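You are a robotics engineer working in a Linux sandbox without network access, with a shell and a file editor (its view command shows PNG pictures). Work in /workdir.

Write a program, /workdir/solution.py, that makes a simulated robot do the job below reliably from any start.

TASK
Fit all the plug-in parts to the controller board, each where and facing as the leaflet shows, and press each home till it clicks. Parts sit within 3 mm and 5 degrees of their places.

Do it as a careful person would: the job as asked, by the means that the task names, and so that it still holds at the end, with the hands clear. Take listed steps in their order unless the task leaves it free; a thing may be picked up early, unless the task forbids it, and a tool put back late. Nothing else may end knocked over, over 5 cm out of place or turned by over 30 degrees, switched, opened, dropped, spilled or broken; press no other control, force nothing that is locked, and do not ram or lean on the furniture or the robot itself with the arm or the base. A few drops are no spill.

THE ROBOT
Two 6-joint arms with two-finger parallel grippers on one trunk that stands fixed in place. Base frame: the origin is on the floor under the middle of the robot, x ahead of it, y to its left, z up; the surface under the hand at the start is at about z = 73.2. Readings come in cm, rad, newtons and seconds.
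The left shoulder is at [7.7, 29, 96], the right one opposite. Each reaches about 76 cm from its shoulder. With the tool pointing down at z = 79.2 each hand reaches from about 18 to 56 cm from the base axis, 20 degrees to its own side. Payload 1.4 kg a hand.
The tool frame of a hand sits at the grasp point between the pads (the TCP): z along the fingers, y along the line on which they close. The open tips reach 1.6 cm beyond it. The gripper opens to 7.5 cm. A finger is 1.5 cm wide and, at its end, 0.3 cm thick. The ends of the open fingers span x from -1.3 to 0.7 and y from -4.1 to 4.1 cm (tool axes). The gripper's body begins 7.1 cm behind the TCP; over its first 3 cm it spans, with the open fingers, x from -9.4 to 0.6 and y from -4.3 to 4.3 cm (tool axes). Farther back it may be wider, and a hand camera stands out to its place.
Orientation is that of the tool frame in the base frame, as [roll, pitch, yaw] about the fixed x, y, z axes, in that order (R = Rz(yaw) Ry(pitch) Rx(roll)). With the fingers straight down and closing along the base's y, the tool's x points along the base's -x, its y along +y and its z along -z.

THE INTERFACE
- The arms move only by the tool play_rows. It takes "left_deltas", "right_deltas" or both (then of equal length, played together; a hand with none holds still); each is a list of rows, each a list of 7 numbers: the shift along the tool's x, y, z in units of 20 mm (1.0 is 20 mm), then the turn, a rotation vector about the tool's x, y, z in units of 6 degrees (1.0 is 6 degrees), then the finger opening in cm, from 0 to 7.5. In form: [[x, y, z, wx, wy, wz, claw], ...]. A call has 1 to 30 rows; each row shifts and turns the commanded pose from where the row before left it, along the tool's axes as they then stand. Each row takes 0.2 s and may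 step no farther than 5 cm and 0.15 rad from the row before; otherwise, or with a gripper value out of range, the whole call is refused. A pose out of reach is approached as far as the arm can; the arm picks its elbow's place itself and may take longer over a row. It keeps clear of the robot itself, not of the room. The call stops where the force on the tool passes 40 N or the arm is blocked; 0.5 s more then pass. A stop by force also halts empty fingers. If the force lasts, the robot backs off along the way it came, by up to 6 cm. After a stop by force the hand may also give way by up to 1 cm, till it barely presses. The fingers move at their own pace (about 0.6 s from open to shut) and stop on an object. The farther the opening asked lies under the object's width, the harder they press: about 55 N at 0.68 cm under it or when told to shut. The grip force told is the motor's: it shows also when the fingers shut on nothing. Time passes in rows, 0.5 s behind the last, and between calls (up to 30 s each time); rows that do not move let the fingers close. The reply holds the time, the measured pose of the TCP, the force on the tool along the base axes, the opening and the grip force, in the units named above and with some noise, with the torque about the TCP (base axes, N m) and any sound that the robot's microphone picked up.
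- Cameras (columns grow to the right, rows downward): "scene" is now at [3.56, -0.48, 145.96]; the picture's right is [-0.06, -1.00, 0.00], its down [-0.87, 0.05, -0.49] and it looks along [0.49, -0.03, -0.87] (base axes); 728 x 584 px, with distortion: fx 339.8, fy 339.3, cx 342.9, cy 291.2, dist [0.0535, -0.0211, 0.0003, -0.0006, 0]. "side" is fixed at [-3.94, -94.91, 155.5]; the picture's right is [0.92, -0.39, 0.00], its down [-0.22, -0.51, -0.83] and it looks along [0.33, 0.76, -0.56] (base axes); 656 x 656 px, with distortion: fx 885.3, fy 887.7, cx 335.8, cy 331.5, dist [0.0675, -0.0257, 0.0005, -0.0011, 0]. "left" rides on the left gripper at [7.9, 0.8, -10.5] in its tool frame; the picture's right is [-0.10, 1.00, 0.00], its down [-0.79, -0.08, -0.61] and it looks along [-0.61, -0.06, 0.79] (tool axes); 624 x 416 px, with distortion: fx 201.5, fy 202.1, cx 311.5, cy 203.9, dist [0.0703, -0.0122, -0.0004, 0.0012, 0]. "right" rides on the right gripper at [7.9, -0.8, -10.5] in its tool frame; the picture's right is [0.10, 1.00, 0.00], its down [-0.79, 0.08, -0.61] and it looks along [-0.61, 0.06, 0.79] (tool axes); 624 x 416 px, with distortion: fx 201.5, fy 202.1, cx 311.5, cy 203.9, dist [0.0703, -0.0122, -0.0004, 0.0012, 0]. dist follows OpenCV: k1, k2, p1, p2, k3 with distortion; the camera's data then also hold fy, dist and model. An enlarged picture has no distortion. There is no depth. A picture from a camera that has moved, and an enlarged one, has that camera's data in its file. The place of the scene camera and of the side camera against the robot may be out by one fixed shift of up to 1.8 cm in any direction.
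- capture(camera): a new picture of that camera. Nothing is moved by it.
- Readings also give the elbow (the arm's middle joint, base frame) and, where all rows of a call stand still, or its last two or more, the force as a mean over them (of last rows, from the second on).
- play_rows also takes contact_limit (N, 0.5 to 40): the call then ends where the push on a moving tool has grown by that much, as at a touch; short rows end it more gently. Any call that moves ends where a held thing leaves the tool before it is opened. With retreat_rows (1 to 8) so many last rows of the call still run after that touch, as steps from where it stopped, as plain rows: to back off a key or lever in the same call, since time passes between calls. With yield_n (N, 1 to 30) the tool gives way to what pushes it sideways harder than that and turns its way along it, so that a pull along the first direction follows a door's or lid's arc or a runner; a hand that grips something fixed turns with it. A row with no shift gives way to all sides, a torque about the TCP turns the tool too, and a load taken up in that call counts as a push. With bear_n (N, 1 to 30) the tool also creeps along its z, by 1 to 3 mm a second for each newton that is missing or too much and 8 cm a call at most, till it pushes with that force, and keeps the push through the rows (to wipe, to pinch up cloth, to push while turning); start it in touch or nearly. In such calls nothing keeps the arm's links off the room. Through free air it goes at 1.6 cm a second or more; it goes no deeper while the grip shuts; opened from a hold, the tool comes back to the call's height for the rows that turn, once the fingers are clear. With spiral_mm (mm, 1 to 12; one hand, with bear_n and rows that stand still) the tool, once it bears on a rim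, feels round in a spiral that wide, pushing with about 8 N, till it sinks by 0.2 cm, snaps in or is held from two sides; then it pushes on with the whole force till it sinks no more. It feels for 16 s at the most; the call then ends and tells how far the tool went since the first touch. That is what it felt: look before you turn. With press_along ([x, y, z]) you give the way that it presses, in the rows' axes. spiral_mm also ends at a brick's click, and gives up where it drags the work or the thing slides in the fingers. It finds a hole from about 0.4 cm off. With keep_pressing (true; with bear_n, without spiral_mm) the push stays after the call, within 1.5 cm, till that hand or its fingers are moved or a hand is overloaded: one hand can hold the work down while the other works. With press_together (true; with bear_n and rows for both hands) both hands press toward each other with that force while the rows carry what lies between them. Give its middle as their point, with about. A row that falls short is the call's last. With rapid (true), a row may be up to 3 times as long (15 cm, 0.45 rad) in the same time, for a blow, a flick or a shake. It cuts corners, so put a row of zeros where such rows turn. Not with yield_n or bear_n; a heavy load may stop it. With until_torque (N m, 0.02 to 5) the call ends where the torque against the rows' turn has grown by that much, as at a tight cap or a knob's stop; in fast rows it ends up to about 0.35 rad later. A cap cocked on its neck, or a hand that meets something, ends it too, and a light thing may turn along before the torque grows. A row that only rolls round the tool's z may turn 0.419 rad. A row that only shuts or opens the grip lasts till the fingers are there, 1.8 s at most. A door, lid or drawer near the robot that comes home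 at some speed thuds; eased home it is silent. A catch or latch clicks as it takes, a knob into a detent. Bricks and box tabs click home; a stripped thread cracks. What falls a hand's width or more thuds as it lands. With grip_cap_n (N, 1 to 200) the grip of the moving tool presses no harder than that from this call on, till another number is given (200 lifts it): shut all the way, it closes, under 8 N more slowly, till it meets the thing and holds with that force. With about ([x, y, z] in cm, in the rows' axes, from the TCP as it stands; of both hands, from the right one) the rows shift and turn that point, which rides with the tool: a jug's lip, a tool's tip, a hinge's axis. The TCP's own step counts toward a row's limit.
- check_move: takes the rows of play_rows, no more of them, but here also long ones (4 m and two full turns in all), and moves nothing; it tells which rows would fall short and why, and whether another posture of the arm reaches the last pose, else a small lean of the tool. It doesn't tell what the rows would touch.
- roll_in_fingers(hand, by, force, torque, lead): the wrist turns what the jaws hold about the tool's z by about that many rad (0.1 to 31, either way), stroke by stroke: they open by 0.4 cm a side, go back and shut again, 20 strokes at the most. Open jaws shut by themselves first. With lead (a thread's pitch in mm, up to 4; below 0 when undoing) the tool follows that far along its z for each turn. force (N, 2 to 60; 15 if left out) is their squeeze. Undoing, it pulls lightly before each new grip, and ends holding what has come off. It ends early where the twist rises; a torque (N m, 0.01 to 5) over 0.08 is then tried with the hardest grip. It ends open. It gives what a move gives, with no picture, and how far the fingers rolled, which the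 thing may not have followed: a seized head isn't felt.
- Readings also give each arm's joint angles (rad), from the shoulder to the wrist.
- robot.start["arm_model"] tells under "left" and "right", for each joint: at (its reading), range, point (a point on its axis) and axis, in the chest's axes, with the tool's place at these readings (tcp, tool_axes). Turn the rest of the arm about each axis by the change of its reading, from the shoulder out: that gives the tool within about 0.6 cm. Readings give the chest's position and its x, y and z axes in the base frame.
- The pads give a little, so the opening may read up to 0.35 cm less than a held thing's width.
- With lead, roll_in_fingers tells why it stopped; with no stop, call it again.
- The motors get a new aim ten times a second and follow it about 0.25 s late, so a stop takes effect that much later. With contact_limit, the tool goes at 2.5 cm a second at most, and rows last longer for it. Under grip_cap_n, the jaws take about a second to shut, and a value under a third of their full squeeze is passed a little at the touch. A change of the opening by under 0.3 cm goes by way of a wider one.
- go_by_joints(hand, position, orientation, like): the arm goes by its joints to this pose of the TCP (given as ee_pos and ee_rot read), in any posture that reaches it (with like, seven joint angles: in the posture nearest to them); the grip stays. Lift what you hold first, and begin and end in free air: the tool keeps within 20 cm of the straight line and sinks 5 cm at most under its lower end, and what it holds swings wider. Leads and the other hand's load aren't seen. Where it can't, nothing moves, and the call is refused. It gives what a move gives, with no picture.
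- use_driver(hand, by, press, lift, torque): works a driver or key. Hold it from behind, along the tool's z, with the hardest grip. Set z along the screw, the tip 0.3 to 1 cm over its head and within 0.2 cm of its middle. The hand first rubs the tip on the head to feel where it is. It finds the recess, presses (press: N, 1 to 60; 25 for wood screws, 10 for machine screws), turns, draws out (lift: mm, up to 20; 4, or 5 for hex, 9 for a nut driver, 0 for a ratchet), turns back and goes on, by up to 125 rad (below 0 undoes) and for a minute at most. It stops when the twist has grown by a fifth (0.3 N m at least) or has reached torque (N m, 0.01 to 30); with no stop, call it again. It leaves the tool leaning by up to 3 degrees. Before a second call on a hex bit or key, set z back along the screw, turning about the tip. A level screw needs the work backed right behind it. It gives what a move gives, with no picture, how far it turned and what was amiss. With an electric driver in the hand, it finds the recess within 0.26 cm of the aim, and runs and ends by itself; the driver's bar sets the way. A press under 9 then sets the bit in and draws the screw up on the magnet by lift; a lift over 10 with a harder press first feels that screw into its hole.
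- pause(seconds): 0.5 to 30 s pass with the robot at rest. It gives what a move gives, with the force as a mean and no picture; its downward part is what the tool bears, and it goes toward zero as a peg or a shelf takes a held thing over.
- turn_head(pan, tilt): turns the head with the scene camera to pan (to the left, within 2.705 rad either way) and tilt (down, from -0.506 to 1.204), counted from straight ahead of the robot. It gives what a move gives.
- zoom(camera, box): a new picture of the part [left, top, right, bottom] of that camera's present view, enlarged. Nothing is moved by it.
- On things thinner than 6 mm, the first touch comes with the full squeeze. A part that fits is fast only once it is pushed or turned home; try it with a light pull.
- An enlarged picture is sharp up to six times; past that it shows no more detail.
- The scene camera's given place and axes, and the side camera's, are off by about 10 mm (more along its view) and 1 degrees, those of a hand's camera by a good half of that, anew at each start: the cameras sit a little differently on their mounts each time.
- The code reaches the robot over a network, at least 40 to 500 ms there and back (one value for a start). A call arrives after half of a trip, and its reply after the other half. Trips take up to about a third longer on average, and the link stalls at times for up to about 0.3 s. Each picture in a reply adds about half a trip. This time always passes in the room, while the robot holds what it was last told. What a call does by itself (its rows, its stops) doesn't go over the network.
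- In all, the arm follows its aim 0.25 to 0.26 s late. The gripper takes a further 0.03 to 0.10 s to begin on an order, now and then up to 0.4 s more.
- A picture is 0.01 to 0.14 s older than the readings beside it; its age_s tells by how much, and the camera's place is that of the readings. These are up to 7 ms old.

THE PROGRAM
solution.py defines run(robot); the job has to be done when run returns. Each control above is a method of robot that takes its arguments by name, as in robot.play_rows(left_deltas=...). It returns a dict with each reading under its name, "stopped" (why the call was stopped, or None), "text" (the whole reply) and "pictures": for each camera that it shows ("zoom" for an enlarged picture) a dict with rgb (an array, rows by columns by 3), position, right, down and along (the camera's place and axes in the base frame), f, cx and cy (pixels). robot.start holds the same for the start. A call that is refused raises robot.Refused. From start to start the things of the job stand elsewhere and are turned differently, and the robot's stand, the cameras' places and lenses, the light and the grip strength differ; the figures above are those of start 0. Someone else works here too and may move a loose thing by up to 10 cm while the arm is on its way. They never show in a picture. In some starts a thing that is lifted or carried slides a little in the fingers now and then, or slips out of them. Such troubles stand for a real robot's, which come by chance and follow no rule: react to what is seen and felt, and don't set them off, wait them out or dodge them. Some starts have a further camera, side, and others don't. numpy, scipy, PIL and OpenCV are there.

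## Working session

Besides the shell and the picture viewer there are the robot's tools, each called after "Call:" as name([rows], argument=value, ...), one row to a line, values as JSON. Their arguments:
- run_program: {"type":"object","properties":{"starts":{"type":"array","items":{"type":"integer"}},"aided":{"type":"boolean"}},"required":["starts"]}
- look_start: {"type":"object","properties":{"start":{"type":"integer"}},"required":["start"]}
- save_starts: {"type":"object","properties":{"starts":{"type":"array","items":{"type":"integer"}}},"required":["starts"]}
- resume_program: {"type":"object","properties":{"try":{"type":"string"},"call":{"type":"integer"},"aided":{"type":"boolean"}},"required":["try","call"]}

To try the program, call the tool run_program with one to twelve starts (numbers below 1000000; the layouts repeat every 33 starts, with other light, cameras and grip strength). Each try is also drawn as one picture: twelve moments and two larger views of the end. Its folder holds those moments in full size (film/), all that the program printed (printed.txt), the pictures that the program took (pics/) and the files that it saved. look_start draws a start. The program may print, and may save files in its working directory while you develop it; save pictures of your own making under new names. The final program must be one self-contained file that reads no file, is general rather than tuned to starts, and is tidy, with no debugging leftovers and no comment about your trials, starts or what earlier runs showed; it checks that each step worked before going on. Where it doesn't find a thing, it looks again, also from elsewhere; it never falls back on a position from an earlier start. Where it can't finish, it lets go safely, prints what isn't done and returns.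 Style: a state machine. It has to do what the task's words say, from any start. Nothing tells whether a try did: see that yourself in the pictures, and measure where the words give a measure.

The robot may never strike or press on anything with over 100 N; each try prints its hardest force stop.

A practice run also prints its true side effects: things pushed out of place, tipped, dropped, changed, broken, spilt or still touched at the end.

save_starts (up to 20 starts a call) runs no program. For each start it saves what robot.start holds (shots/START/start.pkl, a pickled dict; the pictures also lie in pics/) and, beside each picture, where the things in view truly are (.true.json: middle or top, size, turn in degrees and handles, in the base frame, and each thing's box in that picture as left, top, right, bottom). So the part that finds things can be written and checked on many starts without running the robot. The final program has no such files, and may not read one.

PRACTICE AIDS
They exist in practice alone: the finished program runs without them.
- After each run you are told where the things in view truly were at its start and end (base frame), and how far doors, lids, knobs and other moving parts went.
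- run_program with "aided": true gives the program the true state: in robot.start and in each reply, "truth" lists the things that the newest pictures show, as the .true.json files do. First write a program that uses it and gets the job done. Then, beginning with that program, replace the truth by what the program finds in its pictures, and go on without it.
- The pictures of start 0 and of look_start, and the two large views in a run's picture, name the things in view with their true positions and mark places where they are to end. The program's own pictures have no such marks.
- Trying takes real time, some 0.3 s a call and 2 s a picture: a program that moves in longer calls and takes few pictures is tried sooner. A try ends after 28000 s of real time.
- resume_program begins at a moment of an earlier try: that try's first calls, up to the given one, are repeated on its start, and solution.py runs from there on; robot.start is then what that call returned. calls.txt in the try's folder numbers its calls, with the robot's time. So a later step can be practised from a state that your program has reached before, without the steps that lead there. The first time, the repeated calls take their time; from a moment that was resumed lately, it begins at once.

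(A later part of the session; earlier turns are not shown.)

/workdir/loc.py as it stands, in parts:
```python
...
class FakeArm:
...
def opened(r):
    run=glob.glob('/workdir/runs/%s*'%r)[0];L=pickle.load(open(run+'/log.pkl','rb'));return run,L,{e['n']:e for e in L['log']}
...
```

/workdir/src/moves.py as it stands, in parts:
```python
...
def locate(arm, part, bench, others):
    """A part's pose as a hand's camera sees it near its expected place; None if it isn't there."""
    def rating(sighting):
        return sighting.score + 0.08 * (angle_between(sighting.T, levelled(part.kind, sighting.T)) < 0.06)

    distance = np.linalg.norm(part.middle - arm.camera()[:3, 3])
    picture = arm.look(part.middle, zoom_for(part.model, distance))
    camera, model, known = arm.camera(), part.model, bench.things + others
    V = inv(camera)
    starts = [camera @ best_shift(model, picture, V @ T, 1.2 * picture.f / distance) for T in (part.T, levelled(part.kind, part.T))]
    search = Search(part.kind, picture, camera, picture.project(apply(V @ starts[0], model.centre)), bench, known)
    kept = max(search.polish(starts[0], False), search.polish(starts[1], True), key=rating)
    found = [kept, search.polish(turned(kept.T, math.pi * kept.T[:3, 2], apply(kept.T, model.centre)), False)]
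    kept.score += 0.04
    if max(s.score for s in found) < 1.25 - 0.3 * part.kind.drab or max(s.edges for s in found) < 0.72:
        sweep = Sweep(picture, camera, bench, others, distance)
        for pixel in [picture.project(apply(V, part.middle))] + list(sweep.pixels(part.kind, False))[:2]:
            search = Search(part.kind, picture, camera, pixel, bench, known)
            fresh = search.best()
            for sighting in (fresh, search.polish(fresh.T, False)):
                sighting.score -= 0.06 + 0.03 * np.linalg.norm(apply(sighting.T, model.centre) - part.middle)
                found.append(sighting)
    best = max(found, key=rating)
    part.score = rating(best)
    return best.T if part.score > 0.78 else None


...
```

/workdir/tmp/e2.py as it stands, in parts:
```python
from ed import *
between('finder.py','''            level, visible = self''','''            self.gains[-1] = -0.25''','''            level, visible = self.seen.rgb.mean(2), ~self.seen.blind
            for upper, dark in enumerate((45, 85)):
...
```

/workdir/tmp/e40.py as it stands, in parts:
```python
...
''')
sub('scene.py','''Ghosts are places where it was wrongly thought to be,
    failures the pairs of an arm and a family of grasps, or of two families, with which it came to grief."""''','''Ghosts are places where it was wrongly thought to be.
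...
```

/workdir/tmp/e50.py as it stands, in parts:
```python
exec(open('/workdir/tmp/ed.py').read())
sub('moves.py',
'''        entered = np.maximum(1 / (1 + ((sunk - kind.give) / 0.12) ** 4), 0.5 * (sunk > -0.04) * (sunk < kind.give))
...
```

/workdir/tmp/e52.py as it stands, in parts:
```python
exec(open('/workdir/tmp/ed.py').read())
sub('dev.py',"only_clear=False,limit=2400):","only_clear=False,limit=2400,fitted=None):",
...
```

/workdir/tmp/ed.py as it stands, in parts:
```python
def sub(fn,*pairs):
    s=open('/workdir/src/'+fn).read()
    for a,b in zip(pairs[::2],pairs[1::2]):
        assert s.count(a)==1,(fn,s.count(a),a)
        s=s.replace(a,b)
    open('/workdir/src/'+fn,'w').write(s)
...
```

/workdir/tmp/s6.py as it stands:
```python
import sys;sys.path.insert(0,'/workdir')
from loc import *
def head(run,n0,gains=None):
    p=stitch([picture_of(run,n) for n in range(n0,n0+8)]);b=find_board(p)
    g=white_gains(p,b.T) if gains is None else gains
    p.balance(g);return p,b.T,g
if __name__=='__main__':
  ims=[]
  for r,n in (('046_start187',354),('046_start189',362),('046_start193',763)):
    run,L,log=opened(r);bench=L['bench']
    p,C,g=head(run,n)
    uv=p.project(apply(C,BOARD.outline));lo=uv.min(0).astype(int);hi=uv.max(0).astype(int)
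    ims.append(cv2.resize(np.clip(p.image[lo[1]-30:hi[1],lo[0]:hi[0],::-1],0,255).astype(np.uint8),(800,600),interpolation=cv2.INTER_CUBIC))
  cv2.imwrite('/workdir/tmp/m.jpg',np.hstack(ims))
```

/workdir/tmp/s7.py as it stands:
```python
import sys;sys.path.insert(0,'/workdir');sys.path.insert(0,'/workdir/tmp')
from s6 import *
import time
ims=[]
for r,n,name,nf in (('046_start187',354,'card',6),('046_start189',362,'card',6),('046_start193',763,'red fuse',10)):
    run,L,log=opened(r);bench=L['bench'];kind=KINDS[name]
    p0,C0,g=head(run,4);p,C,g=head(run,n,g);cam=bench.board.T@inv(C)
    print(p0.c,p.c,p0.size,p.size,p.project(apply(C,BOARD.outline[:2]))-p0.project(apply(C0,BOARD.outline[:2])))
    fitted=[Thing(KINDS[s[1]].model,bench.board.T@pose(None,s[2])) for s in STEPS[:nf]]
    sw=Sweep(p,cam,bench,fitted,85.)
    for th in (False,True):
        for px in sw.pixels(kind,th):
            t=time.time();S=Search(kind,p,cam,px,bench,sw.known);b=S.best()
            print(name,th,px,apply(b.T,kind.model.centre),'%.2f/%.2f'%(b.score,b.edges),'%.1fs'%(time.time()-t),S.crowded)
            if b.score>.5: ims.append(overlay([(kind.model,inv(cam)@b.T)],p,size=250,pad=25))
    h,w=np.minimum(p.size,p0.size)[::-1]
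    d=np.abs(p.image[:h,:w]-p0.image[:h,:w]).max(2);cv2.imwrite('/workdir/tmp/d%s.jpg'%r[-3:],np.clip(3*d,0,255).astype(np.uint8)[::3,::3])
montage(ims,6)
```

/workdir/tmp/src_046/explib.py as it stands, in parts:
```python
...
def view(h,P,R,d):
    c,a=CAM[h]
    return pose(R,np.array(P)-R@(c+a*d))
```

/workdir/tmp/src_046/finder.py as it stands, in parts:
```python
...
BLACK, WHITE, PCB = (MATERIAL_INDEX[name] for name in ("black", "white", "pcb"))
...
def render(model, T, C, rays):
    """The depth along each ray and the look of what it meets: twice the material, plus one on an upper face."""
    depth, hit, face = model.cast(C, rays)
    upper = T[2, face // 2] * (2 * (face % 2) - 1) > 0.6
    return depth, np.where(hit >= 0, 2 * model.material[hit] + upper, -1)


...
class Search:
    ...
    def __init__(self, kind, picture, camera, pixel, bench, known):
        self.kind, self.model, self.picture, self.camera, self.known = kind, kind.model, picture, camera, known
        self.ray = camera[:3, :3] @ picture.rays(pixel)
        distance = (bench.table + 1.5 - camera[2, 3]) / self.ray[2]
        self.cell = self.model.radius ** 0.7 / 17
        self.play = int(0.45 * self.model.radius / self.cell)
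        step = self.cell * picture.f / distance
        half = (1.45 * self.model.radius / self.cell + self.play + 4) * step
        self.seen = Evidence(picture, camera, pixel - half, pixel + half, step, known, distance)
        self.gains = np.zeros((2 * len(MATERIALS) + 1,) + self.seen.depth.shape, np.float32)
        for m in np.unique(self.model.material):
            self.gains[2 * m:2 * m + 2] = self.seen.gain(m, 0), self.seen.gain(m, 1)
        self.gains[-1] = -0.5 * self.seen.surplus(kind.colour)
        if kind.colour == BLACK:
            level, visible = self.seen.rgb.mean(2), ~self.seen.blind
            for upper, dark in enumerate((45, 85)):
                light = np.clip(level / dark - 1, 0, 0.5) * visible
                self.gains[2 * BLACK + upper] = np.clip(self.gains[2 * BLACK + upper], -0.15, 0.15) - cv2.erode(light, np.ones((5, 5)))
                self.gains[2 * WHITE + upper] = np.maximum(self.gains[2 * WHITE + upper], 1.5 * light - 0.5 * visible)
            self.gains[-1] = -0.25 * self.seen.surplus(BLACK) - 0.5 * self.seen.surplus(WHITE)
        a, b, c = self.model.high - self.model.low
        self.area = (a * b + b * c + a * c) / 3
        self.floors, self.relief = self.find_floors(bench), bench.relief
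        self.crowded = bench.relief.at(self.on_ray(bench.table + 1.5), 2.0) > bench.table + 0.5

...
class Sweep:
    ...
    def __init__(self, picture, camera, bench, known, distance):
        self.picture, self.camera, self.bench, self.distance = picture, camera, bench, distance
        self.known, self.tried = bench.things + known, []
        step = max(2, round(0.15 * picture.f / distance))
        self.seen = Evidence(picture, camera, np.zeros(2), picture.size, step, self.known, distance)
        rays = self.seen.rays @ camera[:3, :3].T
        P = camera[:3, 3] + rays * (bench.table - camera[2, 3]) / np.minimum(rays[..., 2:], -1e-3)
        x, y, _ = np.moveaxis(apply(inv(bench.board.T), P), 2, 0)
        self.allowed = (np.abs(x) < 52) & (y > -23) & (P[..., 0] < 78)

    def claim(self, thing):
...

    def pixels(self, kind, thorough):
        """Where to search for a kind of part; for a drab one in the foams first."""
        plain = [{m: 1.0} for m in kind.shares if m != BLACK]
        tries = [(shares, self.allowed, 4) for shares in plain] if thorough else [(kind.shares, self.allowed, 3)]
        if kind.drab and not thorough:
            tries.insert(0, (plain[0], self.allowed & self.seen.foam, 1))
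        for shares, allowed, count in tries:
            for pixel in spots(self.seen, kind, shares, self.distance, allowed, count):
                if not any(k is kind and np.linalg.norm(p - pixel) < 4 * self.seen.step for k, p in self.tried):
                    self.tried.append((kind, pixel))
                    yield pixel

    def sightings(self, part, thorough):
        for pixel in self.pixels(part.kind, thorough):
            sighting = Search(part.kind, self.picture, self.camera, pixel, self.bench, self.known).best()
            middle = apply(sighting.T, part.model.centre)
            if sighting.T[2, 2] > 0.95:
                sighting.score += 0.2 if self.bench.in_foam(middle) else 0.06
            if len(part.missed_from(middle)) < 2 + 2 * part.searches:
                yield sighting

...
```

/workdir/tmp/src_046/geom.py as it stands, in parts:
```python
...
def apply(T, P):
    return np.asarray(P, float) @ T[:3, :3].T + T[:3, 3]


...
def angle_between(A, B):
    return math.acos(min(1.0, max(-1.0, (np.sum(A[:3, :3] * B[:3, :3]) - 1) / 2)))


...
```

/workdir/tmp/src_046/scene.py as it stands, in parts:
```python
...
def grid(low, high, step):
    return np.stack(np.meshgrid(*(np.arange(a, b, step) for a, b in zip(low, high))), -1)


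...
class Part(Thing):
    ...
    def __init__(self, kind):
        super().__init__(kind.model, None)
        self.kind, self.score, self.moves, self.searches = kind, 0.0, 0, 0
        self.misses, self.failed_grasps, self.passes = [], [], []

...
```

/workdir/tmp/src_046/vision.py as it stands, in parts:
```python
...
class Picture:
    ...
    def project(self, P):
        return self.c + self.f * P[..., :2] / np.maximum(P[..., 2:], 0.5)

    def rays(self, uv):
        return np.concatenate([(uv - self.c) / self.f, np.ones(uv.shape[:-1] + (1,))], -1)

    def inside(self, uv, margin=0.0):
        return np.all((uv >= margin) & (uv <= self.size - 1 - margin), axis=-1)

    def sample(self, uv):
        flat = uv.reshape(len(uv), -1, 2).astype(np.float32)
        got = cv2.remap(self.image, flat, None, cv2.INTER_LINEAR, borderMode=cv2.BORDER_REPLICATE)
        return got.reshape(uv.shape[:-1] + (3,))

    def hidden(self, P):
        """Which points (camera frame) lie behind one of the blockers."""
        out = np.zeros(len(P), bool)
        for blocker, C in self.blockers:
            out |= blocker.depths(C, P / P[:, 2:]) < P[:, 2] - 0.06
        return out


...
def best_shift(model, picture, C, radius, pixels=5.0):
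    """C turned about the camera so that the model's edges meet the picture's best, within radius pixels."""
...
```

View /workdir/tmp/m.jpg

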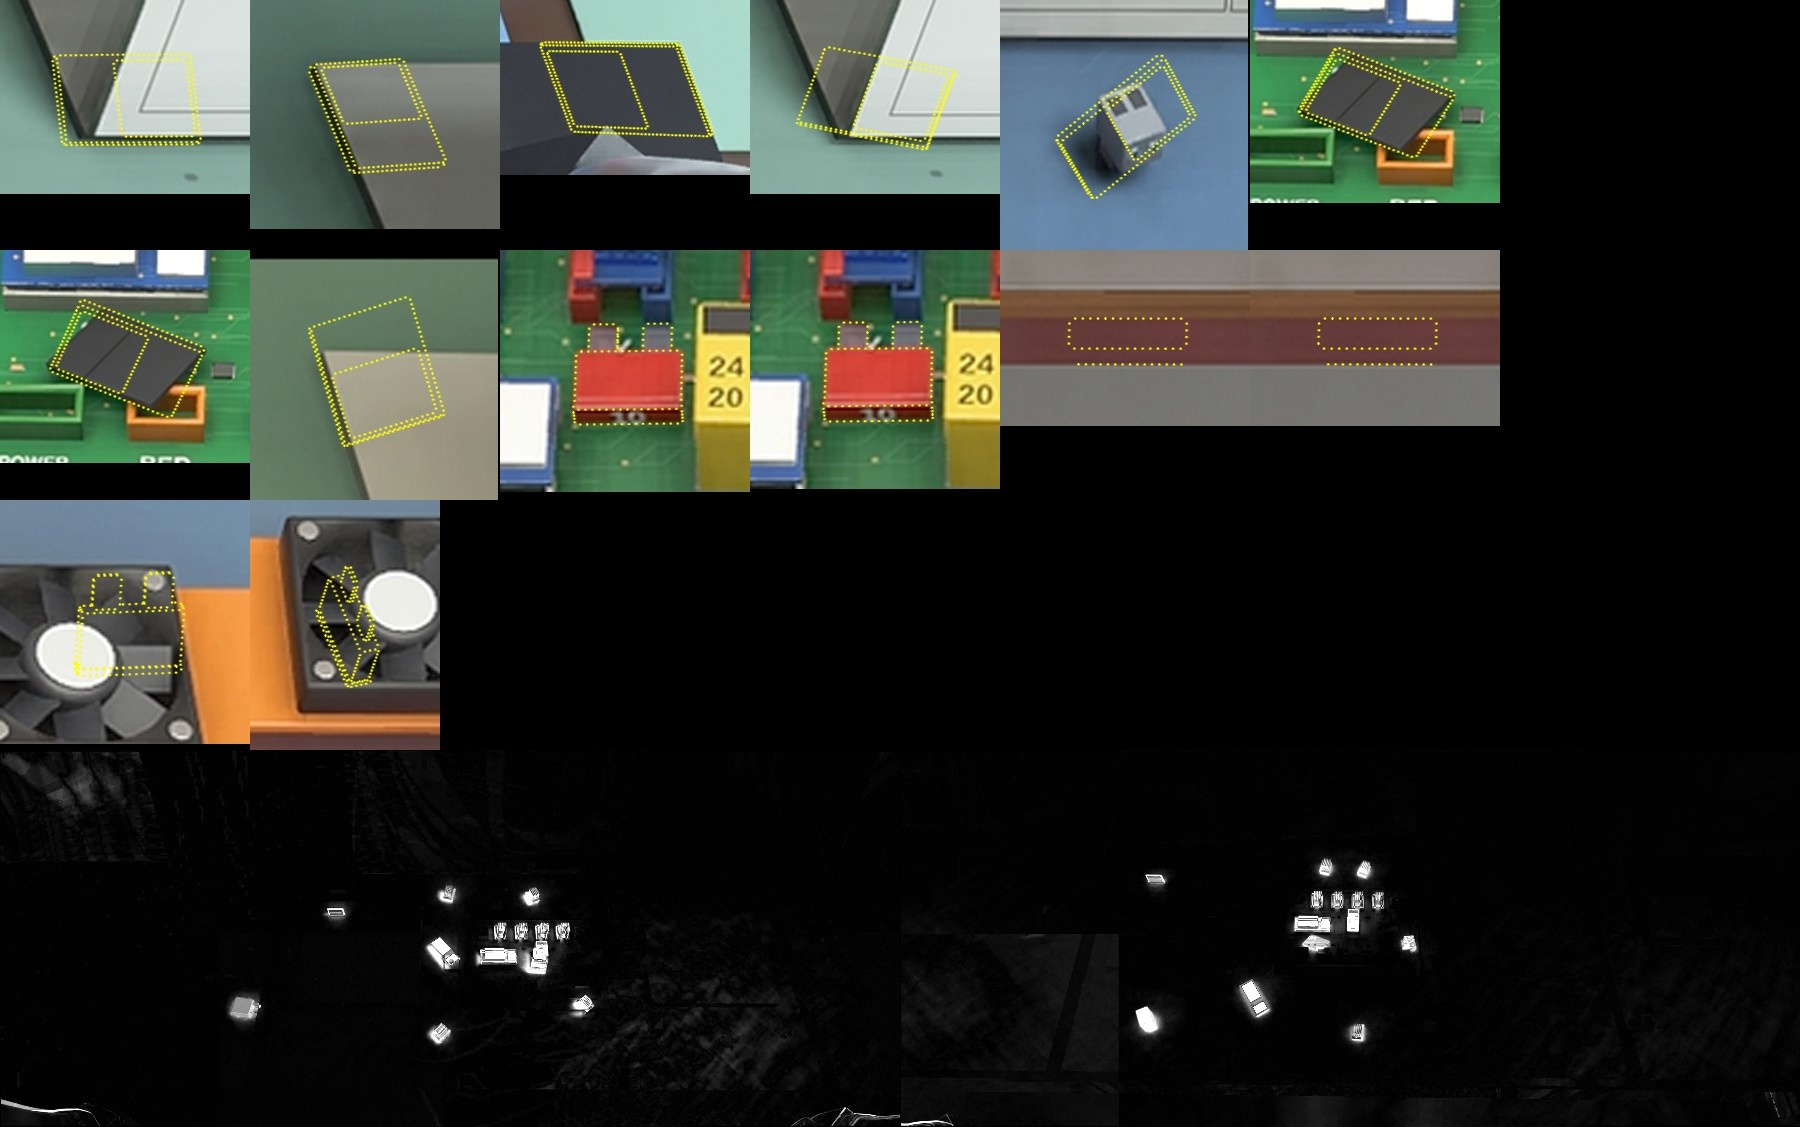

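```bash
cd /workdir; cat tmp/fe.py; cat > tmp/s8.py <<'E'
import sys;sys.path.insert(0,'/workdir');sys.path.insert(0,'/workdir/tmp')
from s6 import *
kind=KINDS['card'];m=kind.model
def levels(p,T,C):
    c=p.project(apply(C,m.outline));uv=grid(c.min(0),c.max(0),1.5).reshape(-1,2);uv=uv[p.inside(uv)]
    d,look=render(m,T,C,p.rays(uv));ok=np.isfinite(d);ok[ok]=~p.hidden(p.rays(uv[ok])*d[ok,None]);lv=p.sample(uv[:,None])[:,0].mean(1)
    return ' '.join('%s%s %3.0f(%d)'%('BW'[k//2==WHITE],'su'[k%2],np.median(lv[ok&(look==k)]),(ok&(look==k)).sum()) for k in np.unique(look[ok]) if (ok&(look==k)).sum()>40)
for r in sorted(glob.glob('runs/04[256]_*')):
    try: run,L,log=opened(os.path.basename(r))
    except Exception: continue
    es=[e for e in log.values() if e['kind']=='card' and e.get('found') is not None][:1]
    for e in es:
        p=FakeArm(run,e).look();s=levels(p,e['found'],inv(e['camera'])@e['found'])
        p,C,g=head(run,4);cam=L['bench'].board.T@inv(C);C=best_shift(m,p,inv(cam)@e['T'],5,3.)
        print(r[5:],'hand',s,'| head',levels(p,e['T'],C),'tilt %.0f'%np.degrees(np.arccos(e['T'][2,2])))
E
timeout 280 python tmp/s8.py
```

```text
"""fe.py part nparts [src]: head finder on first surveys, against the truth"""
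import sys,os
src=sys.argv[3] if len(sys.argv)>3 else '/workdir/src'
sys.path.insert(0,src)
from devlib import *
from job import *
import time
cv2.setNumThreads(1)
runs={}
for r in sorted(glob.glob('/workdir/runs/0[34]*_start*')):
    if os.path.exists(r+'/pics/011_zoom.png') or os.path.exists(r+'/pics/012_zoom.png'):
        c=open(r+'/calls.txt').read().split('\n')
        if len(c)>20 and 'turn_head' in c[2] and 'zoom' in c[10] and not r.split('/')[-1].startswith(('043','044','039','040','041')): runs.setdefault(int(r.split('start')[-1])%33,[]).append(r)
NAME={'driver':'driver','processor':'processor','relay':'relay','card':'card','plug':'plug','fuse':'fuse','bridge':'bridge'}
for lay in sorted(runs)[int(sys.argv[1])::int(sys.argv[2])]:
    r=runs[lay][-1];F=sorted((f for f in glob.glob(r+'/pics/*_zoom.png')),key=lambda f:int(os.path.basename(f).split('_')[0]))[:8]
    p=stitch([load(f) for f in F]);b=find_board(p);p.balance(white_gains(p,b.T))
    th=json.load(open('/workdir/shots/%d/pics/000_scene.true.json'%lay))['things']
    c=[t for t in th if 'card' in t['name'] and 'memory' not in t['name']]
    T=p.T@b.T;board=pose(rz(math.atan2(T[1,0],T[0,0])),(*T[:2,3],75.26));bench=Bench(p,board@inv(b.T),board)
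    parts=[Part(KINDS[n]) for _,n,_ in STEPS];t0=time.time();Sweep(p,board@inv(b.T),bench,[],85.).find(parts)
    rows=[]
    for q in parts:
        cand=[t for t in th if q.kind.name.split()[-1] in t['name'] and t['size'][0]<20]
        if q.T is None or not cand: rows.append((q,None,None));continue
        t=min(cand,key=lambda t:np.linalg.norm(np.array(t['centre'][:2])-q.middle[:2]));rows.append((q,t,np.array(t['centre'])-q.middle))
    shift=np.median([d for _,_,d in rows if d is not None],axis=0);out=[]
    for q,t,d in rows:
        if t is None: out.append('%s MISSING'%q.kind.name if q.T is None else '%s ?'%q.kind.name);continue
        tilt=np.degrees(np.arccos(np.clip(q.T[2,2],-1,1)));dy=(np.degrees(np.arctan2(q.T[1,0],q.T[0,0]))-t['yaw']+180)%360-180
        if q.kind.reversible: dy=(dy+90)%180-90
        if np.linalg.norm((d-shift)[:2])>1.3 or abs(tilt-t.get('tilt',0))>20 or (tilt<30 and abs(dy)>20) or q.score<.95:
            out.append('%s d%.1f tilt %.0f/%.0f dyaw %.0f s%.2f'%(q.kind.name,np.linalg.norm((d-shift)[:2]),tilt,t.get('tilt',0),dy,q.score))
    print(lay,r.split('/')[-1],'%.0fs'%(time.time()-t0),'; '.join(out),flush=True)Traceback (most recent call last):
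  File "/workdir/tmp/s8.py", line 13, in <module>
    p=FakeArm(run,e).look();s=levels(p,e['found'],inv(e['camera'])@e['found'])
                              ~~~~~~^^^^^^^^^^^^^^^^^^^^^^^^^^^^^^^^^^^^^^^^^^
  File "/workdir/tmp/s8.py", line 7, in levels
    return ' '.join('%s%s %3.0f(%d)'%('BW'[k//2==WHITE],'su'[k%2],np.median(lv[ok&(look==k)]),(ok&(look==k)).sum()) for k in np.unique(look[ok]) if (ok&(look==k)).sum()>40)
           ~~~~~~~~^^^^^^^^^^^^^^^^^^^^^^^^^^^^^^^^^^^^^^^^^^^^^^^^^^^^^^^^^^^^^^^^^^^^^^^^^^^^^^^^^^^^^^^^^^^^^^^^^^^^^^^^^^^^^^^^^^^^^^^^^^^^^^^^^^^^^^^^^^^^^^^^^^^^^^^^^
  File "/workdir/tmp/s8.py", line 7, in <genexpr>
    return ' '.join('%s%s %3.0f(%d)'%('BW'[k//2==WHITE],'su'[k%2],np.median(lv[ok&(look==k)]),(ok&(look==k)).sum()) for k in np.unique(look[ok]) if (ok&(look==k)).sum()>40)
                                      ~~~~^^^^^^^^^^^^^
TypeError: string indices must be integers, not 'numpy.bool'
```

```bash
cd /workdir; sed -i "s/'BW'\[k\/\/2==WHITE\]/'BW'[int(k\/\/2==WHITE)]/" tmp/s8.py; timeout 280 python tmp/s8.py
```

```text
042_start101 hand Ws 121(1295) Bs  65(1241) Bu  53(398) | head Ws 105(329) Bs  87(403) Bu  44(64) tilt 1
042_start102 hand Ws 113(2358) Bs 112(2419) Bu  44(217) | head Ws 127(347) Bs 139(411) Bu  51(62) tilt 1
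042_start103 hand Ws 112(2437) Bs 109(2525) Bu  43(251) | head Ws 147(332) Bs 155(368) Bu  59(58) tilt 1
042_start107 hand Ws 126(1952) Bs 122(1945) Bu  45(314) | head Ws 113(349) Bs 124(404) Bu  51(62) tilt 1
042_start113 hand Ws 128(1181) Bs  58(1122) Bu  46(394) | head Ws 137(319) Bs 107(417) Bu  51(67) tilt 2
042_start115 hand Ws 120(2386) Bs 117(2454) Bu  49(237) | head Ws 113(355) Bs  93(401) Bu  46(64) tilt 1
042_start119 hand Ws 108(1925) Bs 102(1913) Bu  35(295) | head Ws 122(329) Bs 101(434) Bu  44(64) tilt 1
042_start93 hand Ws 101(2316) Bs 113(2403) Bu  64(220) | head Ws  86(354) Bs  99(351) Bu  51(60) tilt 1
042_start96 hand Ws 123(2373) Bs 111(2452) Bu  44(246) | head Ws 128(350) Bs 126(429) Bu  53(62) tilt 1
042_start97 hand Ws 141(2306) Bs 141(2366) Bu  56(226) | head Ws 129(392) Bs 134(447) Bu  47(64) tilt 1
042_start98 hand Ws  95(1862) Bs  89(1830) Bu  36(311) | head Ws 111(338) Bs 122(404) Bu  52(62) tilt 1
042_start99 hand Ws  76(2265) Bs  60(2332) Bu  46(217) | head Ws  97(325) Bs 114(393) Bu  46(60) tilt 1
045_start133 hand Bs  46(727) Bu  80(197) | head Ws 121(343) Bs 119(407) Bu  43(60) tilt 1
045_start137 hand Ws 118(1870) Bs 115(1836) Bu  43(317) | head Ws 124(330) Bs  92(402) Bu  47(64) tilt 1
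045_start138 hand Ws 123(2327) Bs 120(2409) Bu  48(229) | head Ws 127(357) Bs 125(391) Bu  52(63) tilt 1
045_start139 hand Ws 116(1884) Bs 104(1851) Bu  41(293) | head Ws 115(331) Bs 112(432) Bu  55(64) tilt 1
045_start141 hand Ws  86(1921) Bs  91(1902) Bu  36(290) | head Ws  82(370) Bs 102(375) Bu  44(60) tilt 1
045_start142 hand Ws 126(1897) Bs 104(1862) Bu  42(323) | head Ws 127(305) Bs 119(386) Bu  57(64) tilt 1
045_start143 hand Ws 120(2413) Bs 130(2487) Bu  45(230) | head Ws 121(347) Bs 134(417) Bu  41(61) tilt 1
045_start144 hand Ws 105(2410) Bs  96(2461) Bu  37(226) | head Ws 126(319) Bs 125(385) Bu  47(62) tilt 1
045_start145 hand Ws 125(1877) Bs  98(1851) Bu  54(315) | head Ws 106(323) Bs  95(399) Bu  54(62) tilt 1
045_start147 hand Bs  29(634) Bu  35(233) | head Ws  83(350) Bs  84(390) Bu  42(62) tilt 1
045_start149 hand Bs  48(719) Bu  82(225) | head Ws 122(354) Bs 127(402) Bu  56(63) tilt 1
045_start150 hand Ws  71(2291) Bs  71(2353) Bu  29(214) | head Ws 114(339) Bs 121(404) Bu  61(65) tilt 1
046_start184 hand Ws 111(1906) Bs  95(1877) Bu  40(319) | head Ws 112(332) Bs 130(388) Bu  61(59) tilt 1
046_start186 hand Bs  44(875) Bu  43(115) | head Ws  91(342) Bs  83(372) Bu  43(60) tilt 1
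046_start187 hand Ws  89(2364) Bs  69(2402) Bu  50(238) | head Ws  96(329) Bs 102(380) Bu  59(64) tilt 1
046_start188 hand Ws 136(1910) Bs 117(1861) Bu  46(333) | head Ws 133(335) Bs 111(379) Bu  53(64) tilt 2
046_start189 hand Ws 104(1921) Bs 105(1888) Bu  41(314) | head Ws 115(350) Bs 116(404) Bu  62(65) tilt 1
046_start191 hand Ws 133(1903) Bs 126(1889) Bu  49(313) | head Ws 117(356) Bs 119(405) Bu  47(74) tilt 1
046_start193 hand Ws 144(1174) Bs  64(1124) Bu  56(382) | head Ws 121(354) Bs 121(437) Bu  49(64) tilt 1
046_start194 hand Ws 136(1865) Bs 131(1818) Bu  53(309) | head Ws 115(338) Bs  87(410) Bu  39(64) tilt 1
```

```bash
cd /workdir; cat > tmp/e1.py <<'E'
exec(open('/workdir/tmp/ed.py').read())
sub('finder.py',
"""                self.gains[2 * WHITE + upper] = np.maximum(self.gains[2 * WHITE + upper], 1.5 * light - 0.5 * visible)
""","""                white = np.minimum(self.gains[2 * WHITE + upper], (level - 60) / 25 * visible)
                self.gains[2 * WHITE + upper] = np.maximum(white, 1.5 * light - 0.5 * visible)
""",
"""        self.allowed = (np.abs(x) < 52) & (y > -23) & (P[..., 0] < 78)
""","""        self.allowed, self.changed = (np.abs(x) < 52) & (y > -23) & (P[..., 0] < 78), None

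    def compare(self, earlier):
        \"\"\"Note where the picture differs from an earlier one of the same view. A part that has been lifted since lies there.\"\"\"
        if np.array_equal(earlier.size, self.picture.size) and angle_between(earlier.T, self.picture.T) < 0.002:
            differs = np.abs(self.picture.sample(self.seen.uv) - earlier.sample(self.seen.uv)).max(2) > 25
            self.changed = cv2.dilate(differs.astype(np.uint8), np.ones((5, 5))) > 0
""",
"""    def pixels(self, kind, thorough):
        \"\"\"Where to search for a kind of part; for a drab one in the foams first.\"\"\"
        plain = [{m: 1.0} for m in kind.shares if m != BLACK]
        tries = [(shares, self.allowed, 4) for shares in plain] if thorough else [(kind.shares, self.allowed, 3)]
        if kind.drab and not thorough:
            tries.insert(0, (plain[0], self.allowed & self.seen.foam, 1))
""","""    def pixels(self, part, thorough):
        \"\"\"Where to search for a part: first where something has changed, and for a drab one in the foams.\"\"\"
        kind, regions = part.kind, [self.allowed]
        if self.changed is not None:
            regions = [self.allowed & self.changed] + regions * (not part.lifted)
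        plain = [{m: 1.0} for m in kind.shares if m != BLACK]
        tries = [(shares, region, 3 + thorough) for region in regions for shares in (plain if thorough else [kind.shares])]
        if kind.drab and not thorough:
            tries.insert(0, (plain[0], regions[-1] & self.seen.foam, 1))
""","self.pixels(part.kind, thorough)","self.pixels(part, thorough)")
sub('moves.py',"sweep.pixels(part.kind, False)","sweep.pixels(part, False)")
sub('scene.py',"self.kind, self.score, self.moves, self.searches = kind, 0.0, 0, 0","self.kind, self.score, self.moves, self.searches, self.lifted = kind, 0.0, 0, 0, False")
E
cat tmp/ed.py; python tmp/e1.py; sed -i 's/sw=Sweep(p,cam,bench,fitted,85.)/sw=Sweep(p,cam,bench,fitted,85.);sw.compare(p0);part=Part(kind);part.lifted=True/; s/sw.pixels(kind,th)/sw.pixels(part,th)/' tmp/s7.py; python tmp/s7.py; python -c "
import cv2;cv2.imwrite('/workdir/tmp/a.jpg',cv2.imread('/workdir/tmp/m.jpg'))"; python loc.py 046_start189 371 374 388 391 393 396 412 428 430| grep -v '^   a'; python - <<'E'
import cv2,numpy as np
a=[cv2.imread('/workdir/tmp/%s.jpg'%n) for n in ('a','m')];w=max(x.shape[1] for x in a)
cv2.imwrite('/workdir/tmp/m.jpg',np.vstack([np.pad(x,((0,0),(0,w-x.shape[1]),(0,0))) for x in a]))
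E
```

```text
def sub(fn,*pairs):
    s=open('/workdir/src/'+fn).read()
    for a,b in zip(pairs[::2],pairs[1::2]):
        assert s.count(a)==1,(fn,s.count(a),a)
        s=s.replace(a,b)
    open('/workdir/src/'+fn,'w').write(s)
def between(fn,a,b,new):
    s=open('/workdir/src/'+fn).read()
    assert s.count(a)==1,(fn,s.count(a),a)
    i=s.index(a);j=s.index(b,i) if b else len(s)
    open('/workdir/src/'+fn,'w').write(s[:i]+new+s[j:])
[1331.  512.] [1331.  512.] [2714 1130] [2714 1130] [[-0.31 -0.12]
 [-0.16 -0.26]]
card False [1014.  498.] [42.31 18.07 75.01] 0.19/0.17 0.4s True
card False [1611.  654.] [ 35.21 -11.23  75.57] 0.82/0.77 0.7s True
card False [2517. 1107.] [ 14.5  -46.24  74.21] 0.51/0.51 0.9s False
card False [2667. 1101.] [ 15.32 -55.4   73.13] 0.76/0.64 0.9s False
card True [1620.  636.] [ 35.21 -11.23  75.57] 0.82/0.77 0.9s True
card True [2526. 1095.] [ 16.18 -47.08  74.61] 0.63/0.65 0.9s False
card True [1593.  660.] [ 34.7  -11.05  76.66] 0.86/0.74 0.7s True
[1330.  514.] [1330.  514.] [2710 1131] [2710 1131] [[-0.02  0.01]
 [-0.03 -0.01]]
card False [1245.  576.] [38.44  3.99 76.2 ] 0.90/0.75 3.5s True
card False [1281.  579.] [38.63  4.05 75.68] 0.90/0.72 1.4s True
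card False [1209.  573.] [38.68  4.05 75.57] 0.85/0.68 1.0s True
card True [1305.  423.] [47.74  2.43 73.95] 0.58/0.64 1.5s True
[1332.  514.] [1332.  514.] [2714 1135] [2714 1135] [[-0.01 -0.14]
 [ 0.03 -0.12]]
red fuse False [1200.  471.] [43.76  6.71 75.39] 1.73/0.84 0.3s True
red fuse False [1179.  483.] [43.76  6.71 75.38] 1.72/0.89 0.7s True
red fuse False [1212.  492.] [43.56  6.69 75.04] 1.23/0.82 0.4s True
red fuse True [1224.  480.] [43.68  6.7  75.53] 1.70/0.88 0.7s True
red fuse True [1122.  420.] [45.44 10.52 76.29] 0.72/0.77 0.6s True
red fuse True [1239.  540.] [39.06  5.13 76.11] -0.04/0.29 0.5s True
red fuse True [1146.  606.] [37.87  9.66 74.13] 0.00/0.00 0.3s True
red fuse True [1083.  603.] [36.93 12.02 76.11] 0.04/0.19 0.3s True
red fuse True [2019.  738.] [ 32.53 -32.48  74.05] -0.30/0.06 0.4s False
371 card 1.14 [ 2.18 -0.84  1.03  0.48  0.33 -1.59]
374 card 1.00 [ 1.35  0.47 -0.55  0.06  1.09 -1.32]
388 card 0.97 [-2.4  -0.39 -1.71  0.05  0.47 -0.89]
391 card 1.21 [-0.4  -2.05 -2.32 -0.3   0.84 -1.17]
393 card 1.16 [ 1.49  2.15  0.37  0.08  0.23 -0.6 ]
396 card 1.12 [-2.52  1.16 -0.68  0.11 -0.06 -0.8 ]
412 card 0.58 None
428 card 1.09 [-0.39 -2.02 -2.14 -0.42  1.53 -1.21]
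430 card 0.79 [-1.61 -1.5  -0.59  0.16  1.46 -2.29]
```

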